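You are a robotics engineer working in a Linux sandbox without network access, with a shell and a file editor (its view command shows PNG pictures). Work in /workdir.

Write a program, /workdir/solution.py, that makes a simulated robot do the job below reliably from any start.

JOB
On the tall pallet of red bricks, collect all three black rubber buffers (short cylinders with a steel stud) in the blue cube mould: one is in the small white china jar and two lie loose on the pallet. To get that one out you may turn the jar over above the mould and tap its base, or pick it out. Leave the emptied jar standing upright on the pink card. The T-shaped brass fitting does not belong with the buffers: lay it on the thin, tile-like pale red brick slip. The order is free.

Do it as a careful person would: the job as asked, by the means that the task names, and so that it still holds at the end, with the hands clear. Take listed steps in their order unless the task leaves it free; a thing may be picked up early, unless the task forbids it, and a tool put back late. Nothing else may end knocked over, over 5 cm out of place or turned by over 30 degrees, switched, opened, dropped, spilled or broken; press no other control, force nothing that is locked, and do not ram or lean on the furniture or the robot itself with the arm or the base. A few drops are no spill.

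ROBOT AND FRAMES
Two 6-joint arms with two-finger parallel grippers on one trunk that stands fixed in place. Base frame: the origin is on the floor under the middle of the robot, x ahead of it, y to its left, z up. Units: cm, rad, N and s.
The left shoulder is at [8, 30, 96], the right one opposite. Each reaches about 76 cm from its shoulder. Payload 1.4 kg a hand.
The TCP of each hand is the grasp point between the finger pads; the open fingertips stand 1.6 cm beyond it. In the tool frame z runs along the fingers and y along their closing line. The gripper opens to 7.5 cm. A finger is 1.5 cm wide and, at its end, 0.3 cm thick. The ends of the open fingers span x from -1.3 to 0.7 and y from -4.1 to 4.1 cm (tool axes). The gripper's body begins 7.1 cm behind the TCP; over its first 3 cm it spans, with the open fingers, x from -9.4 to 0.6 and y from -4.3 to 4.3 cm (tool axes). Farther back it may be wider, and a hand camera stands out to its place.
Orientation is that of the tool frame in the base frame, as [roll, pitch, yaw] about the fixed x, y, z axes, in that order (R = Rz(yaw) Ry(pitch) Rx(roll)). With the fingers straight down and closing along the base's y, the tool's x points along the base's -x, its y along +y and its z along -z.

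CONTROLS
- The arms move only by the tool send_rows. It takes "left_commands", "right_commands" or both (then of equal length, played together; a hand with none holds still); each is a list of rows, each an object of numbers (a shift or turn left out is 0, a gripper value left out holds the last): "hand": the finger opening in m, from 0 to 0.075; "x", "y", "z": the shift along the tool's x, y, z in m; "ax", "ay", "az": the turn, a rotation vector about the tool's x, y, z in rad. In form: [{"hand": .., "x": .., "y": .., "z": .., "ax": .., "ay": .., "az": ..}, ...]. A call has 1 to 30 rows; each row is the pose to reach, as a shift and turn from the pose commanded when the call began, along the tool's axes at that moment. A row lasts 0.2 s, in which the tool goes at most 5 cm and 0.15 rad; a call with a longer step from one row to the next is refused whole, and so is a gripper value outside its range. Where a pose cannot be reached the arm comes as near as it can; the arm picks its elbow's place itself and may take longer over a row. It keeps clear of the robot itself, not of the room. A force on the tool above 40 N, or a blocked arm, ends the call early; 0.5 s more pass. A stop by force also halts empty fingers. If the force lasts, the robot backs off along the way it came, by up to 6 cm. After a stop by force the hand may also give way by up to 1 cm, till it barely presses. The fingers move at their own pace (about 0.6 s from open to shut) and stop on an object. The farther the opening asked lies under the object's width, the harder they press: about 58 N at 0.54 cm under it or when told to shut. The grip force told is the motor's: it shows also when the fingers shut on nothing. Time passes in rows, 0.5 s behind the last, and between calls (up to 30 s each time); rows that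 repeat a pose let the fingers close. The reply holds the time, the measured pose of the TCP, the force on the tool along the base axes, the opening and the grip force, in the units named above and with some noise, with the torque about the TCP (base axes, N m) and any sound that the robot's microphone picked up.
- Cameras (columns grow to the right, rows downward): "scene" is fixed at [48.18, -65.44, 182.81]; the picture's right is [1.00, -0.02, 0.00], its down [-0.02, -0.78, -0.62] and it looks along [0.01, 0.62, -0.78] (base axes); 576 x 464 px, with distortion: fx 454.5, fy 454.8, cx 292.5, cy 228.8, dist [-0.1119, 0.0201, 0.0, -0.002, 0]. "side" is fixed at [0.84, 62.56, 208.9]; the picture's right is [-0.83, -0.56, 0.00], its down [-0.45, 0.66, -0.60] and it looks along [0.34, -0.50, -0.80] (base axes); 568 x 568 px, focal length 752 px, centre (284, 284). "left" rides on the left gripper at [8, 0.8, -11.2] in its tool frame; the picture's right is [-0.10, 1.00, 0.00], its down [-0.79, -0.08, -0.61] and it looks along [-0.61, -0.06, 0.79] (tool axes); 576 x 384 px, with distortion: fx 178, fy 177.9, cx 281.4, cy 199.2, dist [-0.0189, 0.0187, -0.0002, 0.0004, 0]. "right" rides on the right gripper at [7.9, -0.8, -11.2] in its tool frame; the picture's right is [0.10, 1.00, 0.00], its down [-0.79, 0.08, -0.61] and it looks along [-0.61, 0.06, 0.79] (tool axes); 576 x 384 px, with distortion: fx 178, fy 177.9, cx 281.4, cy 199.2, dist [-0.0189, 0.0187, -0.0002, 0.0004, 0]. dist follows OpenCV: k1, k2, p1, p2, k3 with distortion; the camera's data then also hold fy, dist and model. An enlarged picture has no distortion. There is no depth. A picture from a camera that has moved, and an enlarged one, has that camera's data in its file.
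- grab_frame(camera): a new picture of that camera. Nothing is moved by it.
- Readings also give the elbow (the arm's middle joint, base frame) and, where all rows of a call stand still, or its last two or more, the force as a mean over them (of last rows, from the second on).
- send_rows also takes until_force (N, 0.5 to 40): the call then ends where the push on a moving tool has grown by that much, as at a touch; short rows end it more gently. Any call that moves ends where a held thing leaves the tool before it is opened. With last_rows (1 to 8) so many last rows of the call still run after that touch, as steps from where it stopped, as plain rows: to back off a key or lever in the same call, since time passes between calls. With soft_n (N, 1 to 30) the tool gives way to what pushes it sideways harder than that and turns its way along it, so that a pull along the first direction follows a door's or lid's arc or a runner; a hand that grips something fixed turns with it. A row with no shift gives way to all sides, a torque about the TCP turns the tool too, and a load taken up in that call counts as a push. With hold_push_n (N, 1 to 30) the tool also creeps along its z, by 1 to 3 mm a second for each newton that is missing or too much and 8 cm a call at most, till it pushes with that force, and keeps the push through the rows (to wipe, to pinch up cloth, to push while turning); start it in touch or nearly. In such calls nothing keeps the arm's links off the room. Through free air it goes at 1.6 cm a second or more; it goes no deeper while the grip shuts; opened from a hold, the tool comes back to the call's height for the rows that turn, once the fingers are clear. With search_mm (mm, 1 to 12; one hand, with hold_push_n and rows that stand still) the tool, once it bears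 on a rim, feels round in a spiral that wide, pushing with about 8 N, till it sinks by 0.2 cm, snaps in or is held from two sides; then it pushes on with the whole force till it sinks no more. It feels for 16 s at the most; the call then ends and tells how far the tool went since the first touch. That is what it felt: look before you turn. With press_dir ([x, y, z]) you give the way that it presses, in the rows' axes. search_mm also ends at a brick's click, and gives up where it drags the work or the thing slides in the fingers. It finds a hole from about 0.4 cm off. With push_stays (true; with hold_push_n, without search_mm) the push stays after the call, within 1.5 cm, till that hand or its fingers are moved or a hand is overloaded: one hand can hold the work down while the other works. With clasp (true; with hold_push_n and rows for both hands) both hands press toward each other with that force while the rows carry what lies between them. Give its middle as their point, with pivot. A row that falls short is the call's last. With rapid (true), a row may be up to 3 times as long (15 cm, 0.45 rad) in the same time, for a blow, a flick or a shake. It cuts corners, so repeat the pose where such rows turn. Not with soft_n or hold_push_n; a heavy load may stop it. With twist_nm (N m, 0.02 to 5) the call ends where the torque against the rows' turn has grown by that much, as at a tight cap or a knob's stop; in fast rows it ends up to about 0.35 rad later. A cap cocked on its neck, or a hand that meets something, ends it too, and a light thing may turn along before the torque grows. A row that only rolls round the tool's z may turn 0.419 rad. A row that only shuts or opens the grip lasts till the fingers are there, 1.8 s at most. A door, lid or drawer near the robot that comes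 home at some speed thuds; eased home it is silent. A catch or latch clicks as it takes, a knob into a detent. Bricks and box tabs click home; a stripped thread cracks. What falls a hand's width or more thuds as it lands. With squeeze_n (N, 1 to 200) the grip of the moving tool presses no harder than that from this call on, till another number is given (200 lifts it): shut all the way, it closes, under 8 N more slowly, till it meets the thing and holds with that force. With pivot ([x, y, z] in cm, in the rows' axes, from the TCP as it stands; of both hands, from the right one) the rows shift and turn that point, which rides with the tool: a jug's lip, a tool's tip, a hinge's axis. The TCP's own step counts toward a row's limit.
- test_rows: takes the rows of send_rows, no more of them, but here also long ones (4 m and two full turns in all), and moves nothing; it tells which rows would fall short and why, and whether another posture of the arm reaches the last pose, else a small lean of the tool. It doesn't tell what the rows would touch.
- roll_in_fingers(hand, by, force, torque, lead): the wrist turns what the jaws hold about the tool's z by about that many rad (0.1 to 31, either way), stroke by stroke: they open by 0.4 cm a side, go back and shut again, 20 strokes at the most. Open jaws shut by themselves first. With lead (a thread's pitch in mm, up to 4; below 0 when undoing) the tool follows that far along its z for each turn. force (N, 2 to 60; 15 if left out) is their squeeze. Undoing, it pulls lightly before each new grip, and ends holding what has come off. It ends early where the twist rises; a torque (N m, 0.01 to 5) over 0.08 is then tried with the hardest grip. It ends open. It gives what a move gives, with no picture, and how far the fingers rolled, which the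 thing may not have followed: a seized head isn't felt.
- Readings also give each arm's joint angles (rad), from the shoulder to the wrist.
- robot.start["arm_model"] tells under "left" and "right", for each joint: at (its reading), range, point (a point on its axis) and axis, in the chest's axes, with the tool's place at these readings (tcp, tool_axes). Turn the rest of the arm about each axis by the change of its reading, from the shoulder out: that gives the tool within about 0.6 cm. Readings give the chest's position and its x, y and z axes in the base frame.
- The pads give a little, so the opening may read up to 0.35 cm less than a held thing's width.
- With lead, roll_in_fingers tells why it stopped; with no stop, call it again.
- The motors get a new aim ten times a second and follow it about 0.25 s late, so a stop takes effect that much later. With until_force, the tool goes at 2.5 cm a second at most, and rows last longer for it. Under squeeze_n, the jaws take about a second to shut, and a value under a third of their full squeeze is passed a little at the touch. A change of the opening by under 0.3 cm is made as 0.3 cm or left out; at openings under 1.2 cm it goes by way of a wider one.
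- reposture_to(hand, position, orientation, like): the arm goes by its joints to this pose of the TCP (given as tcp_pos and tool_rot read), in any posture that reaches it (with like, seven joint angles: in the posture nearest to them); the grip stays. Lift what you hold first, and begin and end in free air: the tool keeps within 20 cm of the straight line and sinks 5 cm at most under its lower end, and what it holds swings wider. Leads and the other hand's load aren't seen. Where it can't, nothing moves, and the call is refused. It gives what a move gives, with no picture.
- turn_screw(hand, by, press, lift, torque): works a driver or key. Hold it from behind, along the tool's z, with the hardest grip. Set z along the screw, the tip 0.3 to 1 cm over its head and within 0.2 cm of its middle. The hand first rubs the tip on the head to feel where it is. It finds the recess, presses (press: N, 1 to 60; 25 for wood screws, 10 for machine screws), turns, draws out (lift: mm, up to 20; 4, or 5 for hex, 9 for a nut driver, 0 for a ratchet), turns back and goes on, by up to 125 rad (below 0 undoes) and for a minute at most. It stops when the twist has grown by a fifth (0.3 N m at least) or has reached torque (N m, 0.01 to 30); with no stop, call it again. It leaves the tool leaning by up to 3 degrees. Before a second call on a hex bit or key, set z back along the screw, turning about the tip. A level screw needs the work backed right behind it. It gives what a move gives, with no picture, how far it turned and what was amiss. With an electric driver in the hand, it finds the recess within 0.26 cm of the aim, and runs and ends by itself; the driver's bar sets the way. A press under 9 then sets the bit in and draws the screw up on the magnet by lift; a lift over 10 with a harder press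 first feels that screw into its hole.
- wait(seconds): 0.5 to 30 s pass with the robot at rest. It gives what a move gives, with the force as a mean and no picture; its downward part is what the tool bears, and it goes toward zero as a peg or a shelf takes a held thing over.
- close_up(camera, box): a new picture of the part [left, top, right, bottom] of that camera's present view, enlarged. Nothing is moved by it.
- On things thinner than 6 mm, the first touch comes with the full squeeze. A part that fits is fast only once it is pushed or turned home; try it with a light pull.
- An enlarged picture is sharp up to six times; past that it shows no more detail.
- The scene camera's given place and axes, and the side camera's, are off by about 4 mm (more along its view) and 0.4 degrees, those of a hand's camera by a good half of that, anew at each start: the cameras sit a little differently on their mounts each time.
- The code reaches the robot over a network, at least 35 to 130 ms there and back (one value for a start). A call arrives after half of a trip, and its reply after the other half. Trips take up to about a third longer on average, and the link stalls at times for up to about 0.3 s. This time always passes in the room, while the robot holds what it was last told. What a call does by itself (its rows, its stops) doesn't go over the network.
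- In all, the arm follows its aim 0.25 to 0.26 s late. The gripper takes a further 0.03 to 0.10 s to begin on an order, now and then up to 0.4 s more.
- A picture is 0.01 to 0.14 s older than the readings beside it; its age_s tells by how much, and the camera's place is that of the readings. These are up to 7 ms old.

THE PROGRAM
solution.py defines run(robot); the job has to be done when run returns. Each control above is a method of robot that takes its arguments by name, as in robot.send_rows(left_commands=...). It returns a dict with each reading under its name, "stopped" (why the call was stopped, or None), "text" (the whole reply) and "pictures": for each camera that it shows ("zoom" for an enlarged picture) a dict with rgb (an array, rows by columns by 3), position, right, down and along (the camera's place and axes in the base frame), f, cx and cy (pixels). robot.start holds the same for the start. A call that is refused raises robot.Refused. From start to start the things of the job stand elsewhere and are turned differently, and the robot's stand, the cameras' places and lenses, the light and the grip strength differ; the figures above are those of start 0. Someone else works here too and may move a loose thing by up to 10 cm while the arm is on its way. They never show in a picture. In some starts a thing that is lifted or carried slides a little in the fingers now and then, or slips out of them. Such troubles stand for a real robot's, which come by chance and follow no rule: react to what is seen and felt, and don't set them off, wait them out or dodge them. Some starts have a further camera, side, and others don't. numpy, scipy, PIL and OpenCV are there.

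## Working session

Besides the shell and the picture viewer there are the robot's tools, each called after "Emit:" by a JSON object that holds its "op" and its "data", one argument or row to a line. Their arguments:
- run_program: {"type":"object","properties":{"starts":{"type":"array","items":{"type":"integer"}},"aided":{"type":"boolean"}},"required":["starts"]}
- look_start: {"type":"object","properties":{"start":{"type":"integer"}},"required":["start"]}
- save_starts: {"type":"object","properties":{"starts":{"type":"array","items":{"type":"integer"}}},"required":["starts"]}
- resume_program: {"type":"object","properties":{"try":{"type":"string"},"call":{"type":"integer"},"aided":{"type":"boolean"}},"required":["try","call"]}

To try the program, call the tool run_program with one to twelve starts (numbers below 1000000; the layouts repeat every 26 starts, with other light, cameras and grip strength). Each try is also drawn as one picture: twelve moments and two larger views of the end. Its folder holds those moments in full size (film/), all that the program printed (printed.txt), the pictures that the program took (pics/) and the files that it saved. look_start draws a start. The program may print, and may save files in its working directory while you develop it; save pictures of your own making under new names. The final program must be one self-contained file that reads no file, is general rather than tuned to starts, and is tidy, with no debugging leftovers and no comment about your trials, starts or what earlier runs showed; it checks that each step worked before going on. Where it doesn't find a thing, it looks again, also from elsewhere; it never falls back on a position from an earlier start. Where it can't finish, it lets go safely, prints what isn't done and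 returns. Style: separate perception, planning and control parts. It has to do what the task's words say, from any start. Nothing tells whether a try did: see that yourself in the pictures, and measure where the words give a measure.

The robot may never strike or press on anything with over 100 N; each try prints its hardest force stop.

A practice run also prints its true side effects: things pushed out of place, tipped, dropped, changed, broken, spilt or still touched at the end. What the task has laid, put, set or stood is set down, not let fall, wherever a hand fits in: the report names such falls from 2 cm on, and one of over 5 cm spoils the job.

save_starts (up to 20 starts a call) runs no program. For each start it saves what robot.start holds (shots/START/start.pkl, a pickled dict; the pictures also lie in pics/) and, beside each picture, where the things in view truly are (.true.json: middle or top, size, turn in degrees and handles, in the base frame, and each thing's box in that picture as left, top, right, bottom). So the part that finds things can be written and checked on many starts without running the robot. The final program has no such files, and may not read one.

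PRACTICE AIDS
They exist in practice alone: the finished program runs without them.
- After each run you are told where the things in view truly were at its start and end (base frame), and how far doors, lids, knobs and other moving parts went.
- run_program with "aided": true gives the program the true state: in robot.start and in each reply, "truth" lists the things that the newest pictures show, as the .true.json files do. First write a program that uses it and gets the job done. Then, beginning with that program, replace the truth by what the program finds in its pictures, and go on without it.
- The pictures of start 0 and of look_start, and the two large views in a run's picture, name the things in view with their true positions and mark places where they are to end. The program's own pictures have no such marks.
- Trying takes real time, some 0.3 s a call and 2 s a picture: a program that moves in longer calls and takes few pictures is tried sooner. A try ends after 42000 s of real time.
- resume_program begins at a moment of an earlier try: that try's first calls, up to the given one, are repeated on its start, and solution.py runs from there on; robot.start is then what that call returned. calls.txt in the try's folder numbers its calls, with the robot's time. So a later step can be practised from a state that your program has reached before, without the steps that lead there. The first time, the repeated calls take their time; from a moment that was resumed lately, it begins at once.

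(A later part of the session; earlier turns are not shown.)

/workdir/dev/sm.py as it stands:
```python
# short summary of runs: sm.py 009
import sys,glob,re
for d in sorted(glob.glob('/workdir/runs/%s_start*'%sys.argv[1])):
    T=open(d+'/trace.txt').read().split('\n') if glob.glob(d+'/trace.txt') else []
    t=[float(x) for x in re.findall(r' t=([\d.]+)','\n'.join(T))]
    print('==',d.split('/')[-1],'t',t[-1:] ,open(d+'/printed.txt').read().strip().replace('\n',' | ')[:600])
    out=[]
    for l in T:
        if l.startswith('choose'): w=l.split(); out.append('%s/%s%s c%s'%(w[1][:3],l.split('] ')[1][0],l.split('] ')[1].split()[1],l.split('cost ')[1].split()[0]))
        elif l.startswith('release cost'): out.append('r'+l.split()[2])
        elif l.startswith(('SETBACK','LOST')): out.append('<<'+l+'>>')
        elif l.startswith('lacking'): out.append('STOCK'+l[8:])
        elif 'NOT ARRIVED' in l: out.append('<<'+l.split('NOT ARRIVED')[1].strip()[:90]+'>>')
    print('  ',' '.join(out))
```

```bash
cd /workdir && ls && python dev/sm.py 033
```

```text
dev
mk.sh
mkfinal.sh
pics
runs
shots
solution.py
src
start0
v
== 033_start160 t [479.7] sabotage: dropped buffer at [51.5 -6.9 97.5] | pick: it slipped out of the fingers | transfer: the buffer is not in its place | sabotage: dropped buffer at [ 52.2   4.7 108.3] | place: it slipped out of the fingers | transfer: the buffer is not in its place | Done.
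   STOCK[] buf/r0 c9.1 <<LOST buffer [ 50.86  -7.19 102.38] 0.0>> <<SETBACK pick it slipped out of the fingers>> <<SETBACK transfer the buffer is not in its place>> STOCK[] buf/r0 c8.5 r6.8 r6.2 jar/r0 c1.3 r0.0 r0.0 buf/l0 c3.5 r3.1 <<LOST buffer [ 49.31   6.6  111.5 ] 0.0>> <<SETBACK place it slipped out of the fingers>> <<SETBACK transfer the buffer is not in its place>> STOCK[] buf/l0 c7.4 r5.1 r5.0 tee/l5 c3.6 r2.9 r2.7 STOCK[]
== 033_start161 t [515.4] sabotage: dropped buffer at [ 52.5  -5.3 100.2] | pick: it slipped out of the fingers | transfer: the buffer is not in its place | sabotage: dropped buffer at [ 53.7  19.  110.9] | place: it slipped out of the fingers | transfer: the buffer is not in its place | Done.
   STOCK[] buf/l1 c7.3 <<LOST buffer [ 51.76  -4.68 104.89] 0.0>> <<SETBACK pick it slipped out of the fingers>> <<SETBACK transfer the buffer is not in its place>> STOCK[] buf/l1 c8.0 r2.1 r1.9 jar/r1 c1.2 r0.0 r0.0 buf/l0 c4.5 r3.9 <<LOST buffer [ 51.24  19.12 114.91] 0.0>> <<SETBACK place it slipped out of the fingers>> <<SETBACK transfer the buffer is not in its place>> STOCK[] buf/l1 c7.0 r3.1 r3.0 buf/l1 c3.2 r0.9 r0.9 tee/l2 c7.2 r1.3 r1.2 STOCK[]
== 033_start162 t [690.6] sabotage: dropped buffer at [ 55.6  -7.9 105.1] | place: it slipped out of the fingers | transfer: the buffer is not in its place | pick: the fingers missed it | transfer: the buffer is not in its place | pick: the fingers missed it | transfer: the buffer is not in its place | sabotage: dropped tee at [ 57.2  17.6 109.7] | place: it slipped out of the fingers | transfer: the tee is not in its place | pick: it is not where it was | transfer: the buffer is not in its place | Done.
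   STOCK[] buf/r1 c8.7 r5.1 <<LOST buffer [ 53.97  -8.52 109.98] 0.0>> <<SETBACK place it slipped out of the fingers>> <<SETBACK transfer the buffer is not in its place>> STOCK[] buf/l6 c15.1 <<SETBACK pick the fingers missed it>> <<SETBACK transfer the buffer is not in its place>> buf/l6 c15.8 <<SETBACK pick the fingers missed it>> <<SETBACK transfer the buffer is not in its place>> STOCK[] jar/r1 c1.2 r0.0 r0.0 buf/l0 c6.3 r5.3 r5.3 buf/l0 c5.5 r5.2 r5.0 r5.0 tee/l0 c4.8 r4.6 <<LOST tee [ 56.2   17.92 111.15] 0.0>> <<SETBACK place it slipped out of the fingers>> <<SETBACK transfer the tee is not in its place>> STOCK[] tee/l2 c11.6 r4.5 r4.2 buf/l6 c12.6 <<SETBACK pick it is not where it was>> <<SETBACK transfer the buffer is not in its place>> STOCK[] buf/r1 c8.7 r5.9 r5.9 STOCK[]
== 033_start163 t [615.8] sabotage: dropped buffer at [ 52.4  -2.9 108.4] | place: it slipped out of the fingers | transfer: the buffer is not in its place | transfer: no hand gets at the buffer | transfer: no hand gets at the buffer | place: its site does not show | place: its site does not show | sabotage: dropped buffer at [ 56.9  -7.5 103.6] | pick: it slipped out of the fingers | transfer: the buffer is not in its place | transfer: no hand gets at the buffer | transfer: no hand gets at the buffer | Done.
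   STOCK[] buf/r1 c7.2 r5.2 <<LOST buffer [ 50.72  -4.01 113.12] 0.0>> <<SETBACK place it slipped out of the fingers>> <<SETBACK transfer the buffer is not in its place>> STOCK[] jar/r1 c6.8 r0.0 r0.1 r0.1 buf/l0 c3.2 r3.1 r3.1 buf/r0 c54.7 <<SETBACK transfer no hand gets at the buffer>> buf/r0 c54.7 <<SETBACK transfer no hand gets at the buffer>> STOCK[] buf/l0 c4.9 r7.0 r7.0 tee/l5 c3.0 r2.5 <<SETBACK place its site does not show>> r1.8 <<SETBACK place its site does not show>> r1.7 r1.6 buf/r0 c51.0 <<LOST buffer [ 56.37  -7.74 108.38] 0.0>> <<SETBACK pick it slipped out of the fingers>> <<SETBACK transfer the buffer is not in its place>> STOCK[] buf/l4 c135.8 <<SETBACK transfer no hand gets at the buffer>> buf/l4 c135.8 <<SETBACK transfer no hand gets at the buffer>> STOCK[]
== 033_start164 t [716.4] sabotage: dropped buffer at [ 49.4 -11.5 102.3] | pick: it slipped out of the fingers | transfer: the buffer is not in its place | pick: it slipped out of the fingers | transfer: the jar is not in its place | sabotage: dropped buffer at [ 44.8  26.8 103.5] | pick: it slipped out of the fingers | transfer: the buffer is not in its place | pick: the fingers missed it | transfer: the buffer is not in its place | pick: the fingers missed it | transfer: the buffer is not in its place | pick: the fingers missed it | transfer: the buffer is not in its place | Not done: buffer not found
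   STOCK[] buf/r0 c6.5 <<LOST buffer [ 48.   -12.16 106.86] 0.0>> <<SETBACK pick it slipped out of the fingers>> <<SETBACK transfer the buffer is not in its place>> STOCK[] buf/r0 c5.5 r4.4 r3.6 jar/r1 c1.0 <<stopped in row 2 (right hand): the held thing left the tool; the commanded pose is now the>> <<LOST jar [ 46.82  -8.2  104.39] 0.0>> <<SETBACK pick it slipped out of the fingers>> <<SETBACK transfer the jar is not in its place>> STOCK[] jar/r1 c1.0 r0.1 r0.1 buf/l0 c3.2 <<LOST buffer [ 43.9   26.9  108.24] 0.0>> <<SETBACK pick it slipped out of the fingers>> <<SETBACK transfer the buffer is not in its place>> STOCK[] buf/r0 c10.2 <<SETBACK pick the fingers missed it>> <<SETBACK transfer the buffer is not in its place>> buf/r0 c10.7 <<SETBACK pick the fingers missed it>> <<SETBACK transfer the buffer is not in its place>> STOCK[] buf/l0 c3.8 r4.0 r3.3 tee/l5 c2.8 r2.0 r1.9 buf/r1 c7.9 <<SETBACK pick the fingers missed it>> <<SETBACK transfer the buffer is not in its place>> STOCK['buffer']
== 033_start165 t [424.7] sabotage: dropped buffer at [ 52.3 -13.9 100.6] | pick: it slipped out of the fingers | transfer: the buffer is not in its place | Done.
   STOCK[] buf/r1 c6.5 <<LOST buffer [ 51.34 -14.18 105.33] 0.0>> <<SETBACK pick it slipped out of the fingers>> <<SETBACK transfer the buffer is not in its place>> STOCK[] buf/r1 c7.2 r3.8 r2.9 jar/r1 c1.1 r0.1 r0.1 buf/l0 c3.5 r3.3 r3.1 buf/l0 c5.9 r5.3 r5.3 tee/l0 c3.9 r2.4 r2.5 STOCK[]
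== 033_start166 t [511.5] sabotage: dropped buffer at [51.7 -8.3 99.7] | pick: it slipped out of the fingers | transfer: the buffer is not in its place | pick: it is not where it was | transfer: the buffer is not in its place | sabotage: dropped tee at [50.2 21.3 95.9] | pick: the arm was stopped on its way | Done.
   STOCK[] buf/l1 c7.7 <<LOST buffer [ 50.87  -7.55 104.35] 0.0>> <<SETBACK pick it slipped out of the fingers>> <<SETBACK transfer the buffer is not in its place>> STOCK[] buf/l1 c8.1 r2.1 r1.9 jar/r1 c1.1 r0.0 r0.0 buf/l0 c4.0 r3.7 r3.6 buf/l0 c4.9 <<SETBACK pick it is not where it was>> <<SETBACK transfer the buffer is not in its place>> STOCK[] buf/l0 c1.2 r2.7 r1.1 r0.6 tee/l2 c5.5 <<SETBACK pick the arm was stopped on its way>> r2.4 r1.5 STOCK[]
== 033_start229 t [569.1] sabotage: dropped buffer at [47.  -7.5 97.4] | pick: it slipped out of the fingers | transfer: the buffer is not in its place | pick: it has been moved | transfer: the buffer is not in its place | sabotage: dropped tee at [ 57.1  16.7 112. ] | place: it slipped out of the fingers | transfer: the tee is not in its place | transfer: no hand gets at the tee | Done.
   STOCK[] buf/l1 c5.7 <<LOST buffer [ 46.13  -6.84 102.52] 0.0>> <<SETBACK pick it slipped out of the fingers>> <<SETBACK transfer the buffer is not in its place>> STOCK[] buf/l1 c5.9 r1.9 r1.8 jar/r1 c0.9 r0.0 r0.0 buf/l0 c4.3 <<SETBACK pick it has been moved>> <<SETBACK transfer the buffer is not in its place>> buf/l0 c6.9 r4.6 r3.9 r3.7 buf/l0 c1.9 r1.2 r1.2 tee/l0 c2.2 r1.2 <<LOST tee [ 56.03  16.66 113.55] 0.0>> <<SETBACK place it slipped out of the fingers>> <<SETBACK transfer the tee is not in its place>> STOCK[] tee/l0 c20.9 <<SETBACK transfer no hand gets at the tee>> tee/l0 c20.9 r0.5 r0.4 STOCK[]
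```

```bash
cd /workdir && cat src/70_job.py
```

```text
# =============================================================================
# The job
# =============================================================================

NEAR, LAST_LOOK = 3.0, 2.0      # heights of the looks close above a grip and a release
MAX_STEPS, MAX_TRIES, MAX_SEARCHES = 40, 6, 12
# Places of a hand for a survey: turn off the line to the mould, reach, height, tilt in degrees.
VIEWPOINTS = [(0.0, 36, 116, 38), (0.45, 34, 120, 42), (-0.4, 34, 120, 42)]


class Setback(Exception):
    """A step did not turn out as planned."""


def require(condition, complaint):
    if not condition:
        raise Setback(complaint)


def close_to(tool, other, shift, angle):
    change = difference(tool, other)
    return np.linalg.norm(change[:3]) < shift and np.linalg.norm(change[3:]) < angle


@dataclass
class Load:
    """A thing between the fingers."""
    thing: Thing
    grip: Grip
    held: np.ndarray        # its pose in the tool frame
    origin: Way             # by which it was taken

    @property
    def points(self):
        return apply(self.held, self.thing.shape.skin)


class Job:
    def __init__(self, robot):
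        self.robot = robot
        self.arms = [Arm(robot, side) for side in ('left', 'right')]
        self.world = World()

    def planner(self, arm):
        return Planner(arm.kinematics, arm.as_read, self.world)

    # ---- getting about ------------------------------------------------------

    def follow(self, arm, tools, pace=GENTLE, opening=None):
        """Move through poses and check that the load has come along."""
        played = arm.follow(tools, pace, opening)
        if arm.load and not played:
            arm.pause()
        if arm.load and not arm.load.grip.is_on(arm.opening):
            load, arm.load = arm.load, None
            self.world.note_fall(load.thing, (arm.tool @ load.held)[:3, 3])
            say('LOST', load.thing.shape.name, arm.tool[:3, 3], arm.opening)
            raise Setback('it slipped out of the fingers')
        require(played or close_to(arm.tool, tools[-1], 2.5, 0.2), 'the arm was stopped on its way')

    def settle(self, arm, tool):
        """Urge the arm on where friction or its load keeps it short of a pose in free air."""
        for attempt in range(3):
            if not close_to(arm.tool, tool, 1.0, 0.1):
                if arm.astray:
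                    arm.reckon_afresh()
                elif attempt and arm.tool[2, 3] < tool[2, 3]:
                    arm.sag_limit += SAG_LIMIT
                self.follow(arm, [tool])
        require(close_to(arm.tool, tool, 2.5, 0.2), 'the arm did not get there')

    def sweep(self, arm, path, pace=BRISK, opening=None):
        """Along a path through free air, and back again if something holds the arm."""
        passed = np.r_[[arm.tool], path]
        self.follow(arm, path, pace, opening)
        if not close_to(arm.tool, path[-1], 4.0, 0.3):
            reached = np.linalg.norm((passed - arm.tool)[:, :3, 3], axis=1).argmin()
            self.follow(arm, passed[reached::-1], pace)
            self.settle(arm, passed[0])
            raise Setback('something is in the way')
        self.settle(arm, path[-1])

    def descend(self, arm, way, start, end):
        """Down a way, which counts as blocked if the hand stays further off than friction explains."""
        arm.way = way
        self.follow(arm, way.between(start, end))
        require(close_to(arm.tool, way.at(end), 2.8, 0.12), 'something is in the way')

    def rise(self, arm, height):
        """Up again by the way that the hand came down."""
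        if arm.way:
            tools = arm.way.up_from(arm.tool, height)
            self.follow(arm, tools)
            self.settle(arm, tools[-1])
            arm.way = None

    def travel(self, arm, tool, opening=None):
        """Go to a pose on a path that is clear of the things; before it gets tight, see where the hand truly is."""
        roomy, tight = self.planner(arm).plan_path(arm.tool, tool, opening or arm.opening, arm.load and arm.load.points)
        self.sweep(arm, roomy, BRISK, opening)
        if len(tight):
            self.look(arm)
            self.sweep(arm, np.r_[roomy[-1:], tight], GENTLE)

    def unfold(self, arm):
        """Raise the hand straight up, clear of the pallet's edge."""
        x, y, z = arm.reading[:3, 3] - arm.kinematics.base * [1, 1, 0]
        bearing, reach = np.arctan2(y, x), np.hypot(x, y)
        self.sweep(arm, [arm.station(bearing, reach, max(z, 100), 12), arm.station(bearing, min(reach, 28), 116, 42)])

    def park(self, arm):
        rest = arm.station(np.sign(arm.kinematics.base[1]) * 10 * DEG, 26, 116, 42)
        if not close_to(arm.tool, rest, 6.0, 0.5):
            self.travel(arm, rest)

    def give_way_to(self, arm):
        for other in self.arms:
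            if other is not arm:
                self.park(other)

    # ---- looking ------------------------------------------------------------

    def look(self, arm, focus=None):
        """Bring the world, the hand's true pose and that of its load up to date."""
        sight, spread = arm.sight(focus)
        if arm.load:
            say('held', difference(held_pose(sight, arm.load.thing.shape, arm.load.held), arm.load.held) / [1, 1, 1, DEG, DEG, DEG], arm.opening)
            arm.load.held = held_pose(sight, arm.load.thing.shape, arm.load.held)
            sight.views = [view.behind(apply(arm.reading, arm.load.points)) for view in sight.views]
        self.world.observe(sight, spread, focus)
        arm.adopt(sight)
        for thing in self.world.things:
            thing.sure |= thing.seen > MIN_SEEN and thing.support > MIN_SUPPORT
        trace('look', self, arm, sight, focus)
        return sight

    def look_for(self, arm, thing):
        """Look at a thing, and again from further back if it does not show well; whether it shows."""
        self.look(arm, thing)
        if not self.world.shows(thing) or thing.support < MIN_SUPPORT:
            back = -4.5 * about(2, heading_of(arm.tool))[:, 0]
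            self.travel(arm, shifted(arm.tool, back + UP * 1.5))
            self.look(arm, thing)
        return self.world.shows(thing)

    def overview(self, camera, anywhere=False):
        """Look at the whole pallet through a fixed camera."""
        gains = white_balance(self.robot.start['pictures'][camera]['rgb'])
        views = photograph(self.robot, camera, gains, [piece for arm in self.arms for piece in arm.pieces()])
        sight = Sight(views, views[0].camera)
        self.world.observe(sight, FIXED_CAMERA_SPREAD)
        self.take_in(sight, anywhere)
        trace('overview', self, None, sight, None)

    def survey(self, arm, viewpoint, anywhere):
        """Look at the pallet from a hand."""
        swerve, reach, height, tilt = viewpoint
        self.give_way_to(arm)
        bearing = 0.6 * arm.kinematics.bearing(self.world.centre) + swerve * np.sign(arm.kinematics.base[1])
        self.travel(arm, arm.station(bearing, reach, height, tilt), FULL_OPENING)
        sight = self.look(arm)
        self.world.prune(sight, self.world.things)
        self.take_in(sight, anywhere)
        trace('survey', self, arm, sight, None)

    def take_in(self, sight, anywhere):
        self.world.discover(sight)
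        self.world.map_stack(sight)
        self.world.discover(sight, anywhere)

    def take_stock(self, anywhere):
        """Look from the usual places, and from further ones while something is lacking."""
        self.give_way_to(None)
        self.overview('scene', anywhere)
        for viewpoint in VIEWPOINTS:
            for arm in self.arms:
                self.survey(arm, viewpoint, anywhere)
            if self.world.lacking() and viewpoint is VIEWPOINTS[0] and 'side' in self.robot.start['pictures']:
                self.give_way_to(None)
                self.overview('side', anywhere)
            self.world.presume(JAR)
            if not self.missing():
                break
            self.world.fallen.update(self.missing())
        self.world.presume(MOULD)
        say('lacking', [s.name for s in self.world.lacking()])

    # ---- handling -----------------------------------------------------------

    def choose(self, thing):
        """The arm, grip and grasp with which a thing is moved most easily."""
        def plans(options):
            return sorted(((arm, grip, *self.planner(arm).plan_transfer(thing, grip, near))
                           for arm, grip, near, *_ in options), key=lambda plan: plan[3])

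        arm, grip, choice, cost = plans(plans(itertools.product(self.arms, GRIPS[thing.shape], [None]))[:3])[0]
        say('choose', _name(thing.shape), thing.place, arm.side, GRIPS[thing.shape].index(grip), 'cost %.1f' % cost, choice[:3] / DEG)
        require(bearable(cost, thing), f'no hand gets at the {thing.shape.name}')
        return arm, grip, choice

    def pick(self, arm, thing, grip, choice):
        """Take the thing and lift it, looking again and again on the way down."""
        planner, form = self.planner(arm), thing.shape

        def way():
            return planner.grasps(thing, grip, choice[None, :3]).select(0)

        def confirm(planned):
            self.look(arm, thing)
            hidden = arm.way and thing.seen < MIN_SEEN      # low down, a small thing may stand in the line of sight
            if not (self.world.shows(thing) or hidden):
                self.world.forget(thing)
                raise Setback('it is not where it was')
            require(thing.shape is form and close_to(way().key, planned.key, 2.0, 0.25), 'it has been moved')

        first = way()
        self.travel(arm, first.at(HOVER), grip.opening)
        confirm(first)
        choice, cost = planner.plan_transfer(thing, grip, choice)
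        say('refined %.1f %.1f' % (cost, planner.grasp_costs(thing, grip, choice[None, :3])[0]), choice[:3] / DEG)
        require(bearable(cost, thing), 'there is no room for the hand')
        for start, end in ((HOVER, NEAR), (NEAR, 0)):
            self.descend(arm, way(), start, end)
            confirm(arm.way)
        say('at grip, off', arm.tool[:3, 3] - way().key[:3, 3])
        for within in (0.35, 0.5):
            if not close_to(arm.tool, way().key, within, 0.1):
                self.follow(arm, [way().key])
                say('corrected, off', arm.tool[:3, 3] - way().key[:3, 3])
        require(close_to(arm.tool, way().key, 1.0, 0.15), 'the fingers did not get to it')
        arm.set_fingers(0.0, squeeze_n=grip.squeeze)
        say('gripped', arm.opening)
        if not grip.is_on(arm.opening):
            arm.set_fingers(grip.opening)
            if thing.tries > 1:
                self.world.forget(thing)
            raise Setback('the fingers missed it')
        origin = way()
        held = inverse(arm.tool) @ thing.pose
        held[1, 3] = (inverse(origin.key) @ thing.pose)[1, 3]
        arm.load = Load(thing, grip, held, origin)
        self.world.things.remove(thing)
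        self.rise(arm, SITES[thing.kind].raised)

    def place(self, arm):
        """Bring the load to its site and set it down there."""
        planner, load = self.planner(arm), arm.load
        thing, site = load.thing, SITES[load.thing.kind]
        target = self.world.one(site.shape)

        def way():
            return planner.releases(thing.shape, load.held, load.grip, choice[None]).select(0)

        def plan(near):
            found, cost = planner.plan_release(thing, load.held, load.grip, near)
            say('release cost %.1f' % cost, found / [1, 1, DEG, DEG, DEG, 1, 1, DEG])
            require(cost < 2.2 * CLASH, 'there is no room to set it down')
            return found, cost

        choice, planned = plan(None)
        for _ in range(4):
            above = way().at(site.lowered)
            self.travel(arm, above)
            require(self.look_for(arm, target), 'its site does not show')
            choice, planned = plan(choice)
            if close_to(above, way().at(site.lowered), 2.0, 0.2):
                break
        else:
            raise Setback('its site does not stay put')
        self.descend(arm, way(), site.lowered, LAST_LOOK)
        self.look(arm, target)
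        require(close_to(way().key, arm.way.key, 2.0, 0.3), 'its site has been moved')
        say('last cost %.1f planned %.1f' % (planner.release_costs(thing, load.held, load.grip, choice[None])[0], planned))
        require(planner.release_costs(thing, load.held, load.grip, choice[None])[0] < planned + CLASH,
                'the way down has got too tight')
        arm.way = way()
        self.follow(arm, way().between(LAST_LOOK, -0.15))
        say('at release, off', arm.tool[:3, 3] - way().key[:3, 3], arm.opening)
        require(np.linalg.norm((arm.tool - way().key)[:2, 3]) < 2.0 or site.shape is MOULD, 'it is off its site')
        for allowed in (0.3, 0.6):
            left = arm.tool[2, 3] - way().key[2, 3]
            on_another = site.shape is MOULD and left > 0.9
            if left > allowed and not on_another:
                self.follow(arm, [way().at(-0.15)])
                say('corrected, off', arm.tool[:3, 3] - way().key[:3, 3])
        require(arm.tool[2, 3] - way().key[2, 3] < 1.5 or site.shape is MOULD, 'it does not come down')
        if thing.shape.usual is TEE:
            thing.shape, load.held = TEE, load.held @ thing.shape.rest
        self.let_go(arm, target.place[2] + site.floor, max(site.lowered, 7.0))

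    def put_back(self, arm):
        """Set the load down again where it was taken."""
        load = arm.load
        height = SITES[load.thing.kind].raised
        self.travel(arm, load.origin.at(height))
        self.look(arm)
        arm.way = load.origin
        self.follow(arm, load.origin.between(height, 0))
        self.let_go(arm, load.thing.place[2], HOVER)

    def let_go(self, arm, level, height):
        """Open the fingers, draw them up clear and see where the thing has come to rest."""
        load, arm.load = arm.load, None
        at, thing = arm.tool @ load.held, load.thing
        middle = at[:3, 3] + at[:3, 2] * thing.shape.height / 2
        thing.pose, thing.spread = flat_pose(*middle[:2], level, yaw_of(at)), 0.6
        self.world.things.append(thing)
        self.world.dropped.discard(thing.kind)
        arm.set_fingers(load.grip.opening)
        if arm.opening < load.grip.opening - 0.3:       # they bear on something that must not come along
            arm.set_fingers(max(arm.opening - 0.35, 0.0))
        self.rise(arm, height)
        self.world.prune(self.look(arm, thing), [thing])

    def attempt(self, step, *arguments):
        """Whether a step went through."""
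        try:
            step(*arguments)
            return True
        except Setback as setback:
            print(f'{step.__name__}: {setback}')
            say('SETBACK', step.__name__, setback)
            return False

    def transfer(self, thing):
        """Move a thing to its site. Whatever goes wrong, the hand ends empty and above the things."""
        arm, grip, choice = self.choose(thing)
        self.give_way_to(arm)
        self.attempt(self.pick, arm, thing, grip, choice)
        for step in (self.place, self.place, self.place, self.put_back, self.put_back):
            if arm.load:
                site = SITES[thing.kind]
                self.attempt(self.rise, arm, max(site.raised, site.lowered))
            if arm.load:
                self.attempt(step, arm)
        if arm.load:
            self.let_go(arm, thing.place[2], HOVER)
        self.rise(arm, HOVER + 3)
        require(thing in self.world.things and self.is_done(thing), f'the {thing.shape.name} is not in its place')

    # ---- the whole ----------------------------------------------------------

    def is_done(self, thing):
        """Whether a thing is on its site. The jar and the tee do not count if they have fallen there."""
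        site = SITES[thing.kind]
        target = self.world.one(site.shape)
        return (target is not None and site.bears(target, thing) and not self.world.contents(thing)
                and thing.kind not in self.world.dropped - {BUFFER})

    def missing(self):
        return [shape for shape in self.world.lacking() if shape is not THICK_BRICK]

    def undone(self):
        return [t for t in self.world.things if t.kind in SITES and not self.is_done(t)]

    def next_thing(self):
        """First the buffer in the jar, then the jar, then the loose things from the front; hard ones last."""
        ready = [t for t in self.undone() if t.tries < MAX_TRIES and not self.world.contents(t)
                 and self.world.one(SITES[t.kind].shape)]
        return min(ready, default=None, key=lambda t: (
            t.tries // 2, self.world.vessel_of(t) is None, t.kind is not JAR, t.kind is TEE, t.place[0]))

    def work(self):
        """Move one thing after another.

        Take stock at the start, when something goes missing, after every second failure, and at the end.
        """
        searches, checked, in_doubt, given_up = 0, False, True, []
        for _ in range(MAX_STEPS):
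            thing = self.next_thing()
            if searches < MAX_SEARCHES and (in_doubt or self.missing() != given_up or not (thing or checked)):
                self.attempt(self.take_stock, searches > 0)
                searches, checked, in_doubt, given_up = searches + 1, True, False, self.missing()
            elif thing:
                checked = False
                if not self.attempt(self.transfer, thing):
                    thing.tries += 1
                    thing.sure = self.world.vessel_of(thing) is not None
                    in_doubt = thing.tries % 2 == 0
            else:
                break

    def run(self):
        try:
            self.overview('scene')
            for arm in self.arms:
                self.unfold(arm)
                arm.calibrate_camera()
            self.work()
            self.give_way_to(None)
        except (Setback, self.robot.Refused) as trouble:
            print(f'Stopped: {trouble}')
        left = [f'{shape.name} not found' for shape in self.missing()]
        left += [f'{thing.shape.name} not in its place' for thing in self.undone()]
        print('Not done: ' + ', '.join(left) if left else 'Done.')


def run(robot):
    Job(robot).run()
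```

```bash
cd /workdir && cat src/35_world.py
```

```text
def _buffer_hint(ring):
    plate = ring('light', 1.2, BUFFER_BODY)
    return (ring('grey', 1.2, BUFFER_BODY) * ramp(plate - ring('light', 0.4, 1.2, 2.0), 0.1, 1.2)
            * ramp(plate - ring('light', 2.8, BUFFER_BODY), -0.2, 0.8))


def _lying_buffer_hint(ring):
    body = ring('light', 0.8, BUFFER_RADIUS)
    return ramp(ring('light', 3.6, 1.0) - body, 0.1, 1.2) * ramp(-ring('blue', 0.8, BUFFER_RADIUS), -0.5, 0)


def _jar_hint(ring):
    rim = ring('light', 3.65, 6.3)
    apart = ramp(rim - ring('light', 5.6, 5.0), 0, 1.2) + 0.5 * (1 - ring('grey', 5.6, 5.0))
    return (ring('grey', 3.65, 6.3) * ring('grey', 3.0, 4.5) * np.minimum(apart, 1) * ramp(rim, 3.9, 4.6)
            * ramp(rim - ring('light', 1.9, 4.0), -0.5, 0.4))


def _slip_hint(ring):
    top, around = ring('light', 3.5, SLIP_HEIGHT), ring('light', 13.0, 0.0)
    return (ring('pale', 4.5, SLIP_HEIGHT) * ring('pale', 2, SLIP_HEIGHT) * (0.3 + ring('pale', 8.5, SLIP_HEIGHT))
            * ramp(top - around, 0.0, 0.3) * ramp(ring('brick', 13.0, 0.0), 0.1, 0.4))


# How much a place looks like a shape, from mean cues on level rings about it.
HINTS = {
    BUFFER: _buffer_hint,
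    LYING_BUFFER: _lying_buffer_hint,
    JAR: _jar_hint,
    SLIP: _slip_hint,
    MOULD: lambda ring: ring('blue', 5.3, 0.7) * ring('blue', 5.3, 10.3) * (1 - 0.5 * ring('blue', 9.5, 5.4)),
    TEE: lambda ring: ring('brass', 0.6, 1.0) * (0.5 + ring('brass', 1.7, 1.0)) * (1 - ring('brass', 4.5, 1.0)),
    CARD: lambda ring: ring('pink', 3.0, 0.2) * (0.4 + ring('pink', 5.5, 0.2)) * (1 - ring('pink', 9.5, 0.2)),
}


def hints(view, camera, shape, places, screen=None):
    toward = unit((camera[:3, 3] - places) * [1, 1, 0])

    def ring(cue, radius, height, nearer=0.0):
        pixels, depth = view.project((places + toward * nearer)[:, None] + lathe([(radius, height)], 10), camera)
        shown = view.shows(pixels, depth, screen)
        return np.average(view.sample(cue, pixels), 1, shown + 1e-3)

    return HINTS.get(shape, HINTS[shape.kind])(ring) * view.shows(*view.project(places + UP * shape.height / 2, camera))


def on_level(spread, shape):
    """Spreads for fit_outlines of a thing that stands on its surface."""
    return np.array([spread, spread, 0, 0, 0, spread * 0.3 / shape.radius if shape.symmetry else 0])


def cover(view, camera, screen, shape, top):
    """The card or pale brick that covers its colour best, with its top near a point; and its misfit."""
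    colour = 'pink' if shape is CARD else 'pale'
    corners = shape.parts[0].points[:4]
    rim = np.concatenate([np.linspace(a, b, 7)[1:-1] for a, b in zip(corners, np.roll(corners, 1, 0))])
    outward = np.sign(rim) * (np.abs(rim) == corners[0]) * [1, 1, 0]
    spots = np.concatenate([rim + outward * gap for gap in (-2.5, -0.7, 0.7, 1.5)])
    worth = np.repeat([0.4, 0.6, -0.6, -0.4], len(rim))

    def poses(choices):
        return pose(np.r_[top[:2], shape.level] + choices * [1, 1, 0], about(2, choices[:, 2]))

    def cost(choices):
        pixels, depth = view.project(apply(poses(choices), spots), camera)
        return -np.where(view.shows(pixels, depth, screen), view.sample(colour, pixels) - 0.5, 0) @ worth

    choice, misfit = search(cost, [-shape.radius] * 2 + [-0.3], [shape.radius] * 2 + [np.pi], count=150, rounds=14)
    return Thing(shape, poses(choice[None])[0]), misfit


def guesses(view, camera, screen, shape, place):
    """Things that might stand at a place which looks like a shape."""
    top, eye = place + UP * shape.height, camera[:3, 3]
    if shape is CARD:
        return [cover(view, camera, screen, CARD, top)[0]]
    if shape is SLIP:       # the thick brick has the same colour
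        higher = top + (eye - top) * (THICK_HEIGHT - SLIP_HEIGHT) / max(eye[2] - top[2], 8)
        covers = cover(view, camera, screen, SLIP, top), cover(view, camera, screen, THICK_BRICK, higher)
        return [min(covers, key=lambda found: found[1])[0]]
    return [Thing(shape, flat_pose(*place, yaw)) for yaw in np.arange(0, max(shape.symmetry, 0.1) - 0.01, 30 * DEG)]


def best_fit(sight, trials, obstacles):
    """The one of the trial things that can be fitted to the pictures best, or None."""
    first = 3.0 if trials[0].shape not in FLAT else 1.2
    for reaches in (first * np.array([1, 0.75, 0.5, 0.33]), (0.7, 0.5, 0.35, 0.35)):
        for thing in trials:
            fit_outlines(sight, [thing], [on_level(3.0, thing.shape)], reaches=reaches, obstacles=obstacles)
        trials = sorted((t for t in trials if t.seen > MIN_SEEN), key=lambda t: -t.support)[:3]
    return trials[0] if trials else None


def is_free(shape, places, obstacles, overlap=0.0):
    """Which of the places leave room for a shape."""
    room = min(1.0, shape.height / 2 - 0.1)
    gaps = [o.distance(places + UP * (room + 0.1)) for o in obstacles if o.shape.height > 1]
    return np.min(gaps + [np.full(len(places), np.inf)], 0) > room - overlap


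def find(sight, shape, centre, radius, obstacles):
    """Things of a shape that stand at the level of a centre, near it; the best supported first."""
    view = sight.views[0]
    camera = sight.camera(view)
    steps = np.arange(-radius, radius, min(1.0, shape.radius / 3.6))
    grid = np.stack(np.meshgrid(steps, steps, [0.0]), -1).reshape(-1, 3)
    places = grid[np.linalg.norm(grid, axis=1) < radius] + centre
    places = places[is_free(shape, places, obstacles)]
    if shape is not SLIP:       # which is found before the stack that it lies on
        places = places[np.min([o.distance(places) for o in obstacles], 0) < 1.0]
    if not len(places):
        return []
    bulky = [o for o in obstacles if o.shape.parts and o.shape not in FLAT]
    screen = view.screened([o.hull for o in bulky if radius > 5 or o.distance(centre) > 5], camera)
    merit, found = hints(view, camera, shape, places, screen), []
    for stack in (o for o in obstacles if o.shape is STACK):
        x, y, _ = apply(inverse(stack.pose), places).T
        merit[np.maximum(-x, y) > BOARD_WIDTH + 2] *= 0.3       # beside the pallet
    for attempt in range(8):
        if merit.max() < 0.12 or attempt > 3 and found:
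            break
        place = places[merit.argmax()]
        unmistakable = shape is MOULD or shape.kind is TEE and merit.max() > 1.0    # by its colour
        merit[np.linalg.norm(places - place, axis=1) < 1.2 * shape.radius] = 0
        thing = best_fit(sight, guesses(view, camera, screen, shape, place), obstacles)
        wanted = 0.45 if unmistakable else MIN_SUPPORT
        if thing and thing.support > wanted and is_free(shape, thing.place[None], obstacles, 1.0)[0]:
            found.append(thing)
    return sorted(found, key=lambda t: -t.support)


def rough_error(sight, things, spread):
    """The error of the sight with which the things' colours show where they should."""
    view = sight.views[0]
    camera, mount = sight.camera(view), nudged(sight.mount, sight.error)[:3, 3]

    def cost(changes):
        back = turn(-changes[:, 3:])
        merit = sum(hints(view, camera, t.shape, mount + rotate(back, t.place - mount - changes[:, :3]))
                    for t in things if t.kind in HINTS)
        return 0.03 * ((changes / spread) ** 2).sum(1) - merit

    change = search(cost, -2.2 * spread, 2.2 * spread, count=200, rounds=12)[0]
    return difference(nudged(nudged(sight.mount, sight.error), change), sight.mount)


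def fit_stack(sights, mould, things):
    """The brick stack, from the columns over the pallet whose foot and top both look like brick."""
    steps = np.arange(-70.0, 71.0)
    feet = np.stack(np.meshgrid(steps, steps, [0.0]), -1).reshape(-1, 3) + mould.place
    votes = np.zeros(len(feet))
    for thing in things:        # each stands either on the stack or beside it
        under = thing.distance(feet + UP * (thing.place[2] - PALLET_TOP)) < 0.1
        votes[under] += 3 if thing.place[2] > BRICK_TOP - 1 else -3
    for sight in sights:
        view = sight.views[0]
        camera = sight.camera(view)
        screen = view.screened([t.hull for t in things if t.shape not in FLAT], camera)
        pixels, depth = view.project(feet[:, None] + UP * [[0.6], [BRICK_HEIGHT - 0.3]], camera)
        shown = view.shows(pixels, depth, screen)
        brick = view.sample('brick', pixels)
        votes += (brick * shown).min(1) - ((1 - brick) * shown).max(1)
    votes = np.tanh(votes).reshape(len(steps), -1).astype(np.float32)
    samples = np.stack(np.meshgrid(np.arange(-7.5, 23), np.arange(-59.0, 8, 1.5), [0.0]), -1).reshape(-1, 3)
    signs = np.where((samples[:, 0] > 0) & (samples[:, 1] < 0), 1, -1)

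    def corners(choice):
        return pose(np.c_[choice[:, :2], 0 * choice[:, 0]], about(2, choice[:, 2]))

    def cost(choice):
        cells = (apply(corners(choice), samples)[..., :2] - steps[0]).astype(np.float32)
        return -(cv2.remap(votes, cells, None, cv2.INTER_LINEAR) * signs).mean(1)

    choice, _ = search(cost, [-20, -15, -60 * DEG], [35, 45, 60 * DEG], count=200, rounds=25)
    return Thing(STACK, shifted(corners(choice[None])[0], mould.place))


class World:
    """What is known of the things on the pallet."""

    COUNTS = {MOULD: 1, JAR: 1, SLIP: 1, THICK_BRICK: 1, CARD: 1, TEE: 1, BUFFER: 3}
    WORK_AREA = np.array([52.0, 0.0, PALLET_TOP])

    def __init__(self):
        self.things = []
        self.pallet = Thing(PALLET, flat_pose(0, 0, PALLET_TOP))
        self.stack = None
        self.overviews = []
        self.fallen = set()     # kinds of things that may have toppled
        self.dropped = set()    # those that have not been set down since
        self.hideouts = set()   # kinds of vessels that may hold a buffer which shows nowhere

    @property
    def solids(self):
        return self.things + [s for s in (self.pallet, self.stack) if s]

    @property
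    def centre(self):
        return self.one(MOULD).place if self.one(MOULD) else self.WORK_AREA

    def all(self, shape):
        return [t for t in self.things if t.kind is shape]

    def one(self, shape):
        return next(iter(self.all(shape)), None)

    def lacking(self):
        return [shape for shape, count in self.COUNTS.items() if len(self.all(shape)) < count]

    def contents(self, vessel):
        return [t for t in self.things if holds(vessel, t)]

    def vessel_of(self, thing):
        return next((v for v in self.things if holds(v, thing)), None)

    def forget(self, thing):
        self.things = [t for t in self.things if t is not thing and not holds(thing, t)]

    def note_fall(self, thing, middle):
        """A carried thing has left the fingers at a point."""
        self.fallen.add(thing.kind)
        self.dropped.add(thing.kind)
        for vessel in self.all(MOULD) + self.all(JAR):
            if thing.kind is BUFFER and np.linalg.norm((middle - vessel.place)[:2]) < vessel.shape.radius + 2:
                self.hideouts.add(vessel.shape)

    def presume(self, shape):
        """Take a lacking buffer to be in the vessel of this shape, if that may hide one."""
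        vessel = self.one(shape)
        if vessel and shape in self.hideouts and BUFFER in self.lacking():
            self.things.append(Thing(BUFFER, shifted(vessel.pose, UP * JAR_FLOOR), spread=0.3, sure=True))
            self.hideouts.remove(shape)

    def relocate(self, thing, to):
        """Give a thing a new pose, and take its contents along; False where it cannot be."""
        jar = self.one(JAR)
        if jar and thing.kind is BUFFER:
            off = np.linalg.norm((to[:3, 3] - jar.place)[:2])
            if (off > JAR_PLAY) if holds(jar, thing) else (off < JAR_BERTH):
                return False
        for inmate in self.contents(thing):
            inmate.pose = shifted(inmate.pose, to[:3, 3] - thing.place)
        thing.pose = to
        return True

    def fitted(self, sight, error, spread):
        """Copies of the sight and the things, fitted to each other from a first guess of the error."""
        sight, things = replace(sight, error=error), [replace(t) for t in self.things]
        fit_outlines(sight, things, [on_level(t.spread, t.shape) for t in things], spread,
                     obstacles=things + self.solids[len(things):])
        return sight, things

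    def observe(self, sight, spread, focus=None):
        """Fit the sight's error and the known things; seek those that are not where they were."""
        def agreement(fit):
            return sum(t.seen * (t.support - 0.4) for t in fit[1])

        def doubtful(thing):
            if thing is focus:
                return thing.seen > 0.25 and thing.support < (0.9 if thing.kind in self.fallen else 0.7)
            return thing.seen > 0.5 and thing.support < 0.7 and thing.shape not in (SLIP, THICK_BRICK)

        guess = sight.error
        for again in (True, False):
            fit = self.fitted(sight, guess, spread)
            if again and spread[0] > 0.4 and agreement(fit) < 0.4 * sum(t.seen for t in fit[1]):
                rough = rough_error(sight, self.things, spread)
                other = self.fitted(sight, rough, spread)
                if agreement(other) > agreement(fit):
                    fit, guess = other, rough
            sight.error = fit[0].error
            for thing, found in sorted(zip(self.things, fit[1]), key=lambda pair: -pair[0].shape.radius):
                thing.seen, thing.support = found.seen, found.support
                if found.support > 0.5 and found.seen > 0.15:
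                    self.relocate(thing, found.pose)
            if not (again and any([self.seek(sight, thing) for thing in self.things if doubtful(thing)])):
                break
        for thing in self.things:
            if thing.seen > 0.5 and thing.support > MIN_SUPPORT:
                steepness = unit(sight.views[0].camera[:3, 3] - thing.place)[2]
                thing.spread = min(thing.spread, max(0.15, 0.12 / max(steepness, 0.12)))

    def find(self, sight, kind, centre, radius, obstacles):
        """Things of a kind, in all the forms that it may have taken; the likeliest first."""
        forms = [kind] + (TOPPLED.get(kind, []) if kind in self.fallen else [])
        found = [thing for form in forms for thing in find(sight, form, centre, radius, obstacles)]
        return sorted((t for t in found if t.shape is kind or t.seen > 0.6), key=lambda t: -t.credit)

    def seek(self, sight, thing):
        """Look for a thing around its last place; whether it was found elsewhere."""
        vessel, contents = self.vessel_of(thing), self.contents(thing)
        if vessel and vessel.shape is MOULD:
            return False
        others = [s for s in self.solids if s is not thing and s not in contents]
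        radius = 2.0 if vessel or thing.support > 0.7 else 13.0
        for found in self.find(sight, thing.kind, thing.place, radius, others):
            away = np.linalg.norm(found.place - thing.place)
            better = found.credit > thing.credit + (0.06 if away < 2.5 else 0.2)
            if better and found.kind is thing.kind and away < radius + 3 and self.relocate(thing, found.pose):
                thing.shape, thing.spread = found.shape, 0.6
                return True
        return False

    def shows(self, thing):
        """Whether the last look showed the thing, or the vessel that it is in."""
        return any(t and t.seen > 0.2 and t.support > 0.5 for t in (thing, self.vessel_of(thing)))

    def prune(self, sight, things):
        """Forget those things that the sight should have shown, but shows neither in outline nor in colour."""
        view = sight.views[0]
        for thing in list(things):
            kept = thing not in self.things or self.vessel_of(thing) or thing.shape is MOULD and self.contents(thing)
            if thing.seen > 0.6 and thing.support < 0.4 and not kept:
                around = thing.place + lathe([(0.3, 0), (1.2, 0)], 6)
                if thing.kind is not TEE or hints(view, sight.camera(view), TEE, around).max() < 0.3:
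                    self.forget(thing)

    def add(self, thing):
        """Take in a thing if one of its kind is lacking and its place is free."""
        if thing.kind in self.lacking() and not any(overlap(thing, other) for other in self.things):
            self.things.append(thing)
            if thing.shape is JAR:
                self.hideouts.add(JAR)
                self.presume(JAR)

    def discover(self, sight, anywhere=False):
        """Add the lacking things that the sight shows; anywhere, small ones also up on the bricks.

        Unsure things that it does not show give way to those that it does.
        """
        unsure = [t for t in self.things if not (t.sure or self.shows(t))]
        for thing in unsure:
            self.forget(thing)
        wanted = [(shape, shape.level) for shape in (MOULD, JAR, SLIP, CARD, TEE, BUFFER)]
        if anywhere:
            wanted += itertools.product((TEE, BUFFER), (BRICK_TOP + SLIP_HEIGHT, BRICK_TOP))
        for shape, level in wanted:
            if {shape, THICK_BRICK if shape is SLIP else shape} & set(self.lacking()):
                for thing in self.find(sight, shape, np.r_[self.centre[:2], level], 44.0, self.solids + unsure):
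                    self.add(thing)
        for thing in unsure:
            self.add(thing)

    def map_stack(self, sight):
        self.overviews.append(sight)
        if self.one(MOULD):
            self.stack = fit_stack(self.overviews[-4:], self.one(MOULD), self.things)


def mounting_error(view, tool, opening):
    """How far a hand's camera sits from its given place (tool frame), by the dark fingers' outline."""
    points, outward = finger_outline(opening)

    def cost(shifts):
        outside, inside = (sum(view.sample('bright', view.project(apply(tool, points + gap * outward
                                                                        - shifts[:, None]))[0]) for gap in gaps)
                           for gaps in ((0.05, 0.15), (-0.05, -0.15)))
        return 0.3 * (shifts ** 2).sum(1) - np.sqrt(np.maximum(outside - inside, 0)).mean(1)

    return search(cost, [-1.3] * 3, [1.3] * 3, count=400, rounds=20)[0]


def held_pose(sight, shape, held):
    """A carried thing's pose in the tool frame: the known one, unless the hand's pictures show that it has slid."""
    tool = inverse(sight.views[0].camera) @ sight.mount     # in the camera's frame
    sight = Sight(sight.views, sight.mount, difference(tool, sight.mount))
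    known, slid = Thing(shape, tool @ held), Thing(shape, tool @ held)
    depth = 0.6 if shape is JAR else 0.0        # a small thing's size tells too little of it
    fit_outlines(sight, [known], [np.r_[0.15, 0.15, np.zeros(4)]], reaches=(0.35, 0.35))
    fit_outlines(sight, [slid], [np.r_[0.6, 0.6, depth, [8 * DEG] * 3]], reaches=COARSE_TO_FINE[1:])
    plain = shape is JAR or known.support < min(0.45, slid.support - 0.2)       # the jar hardly ever hangs as taken
    return inverse(tool) @ slid.pose if plain and slid.seen > 0.25 and slid.support > 0.45 else held
```

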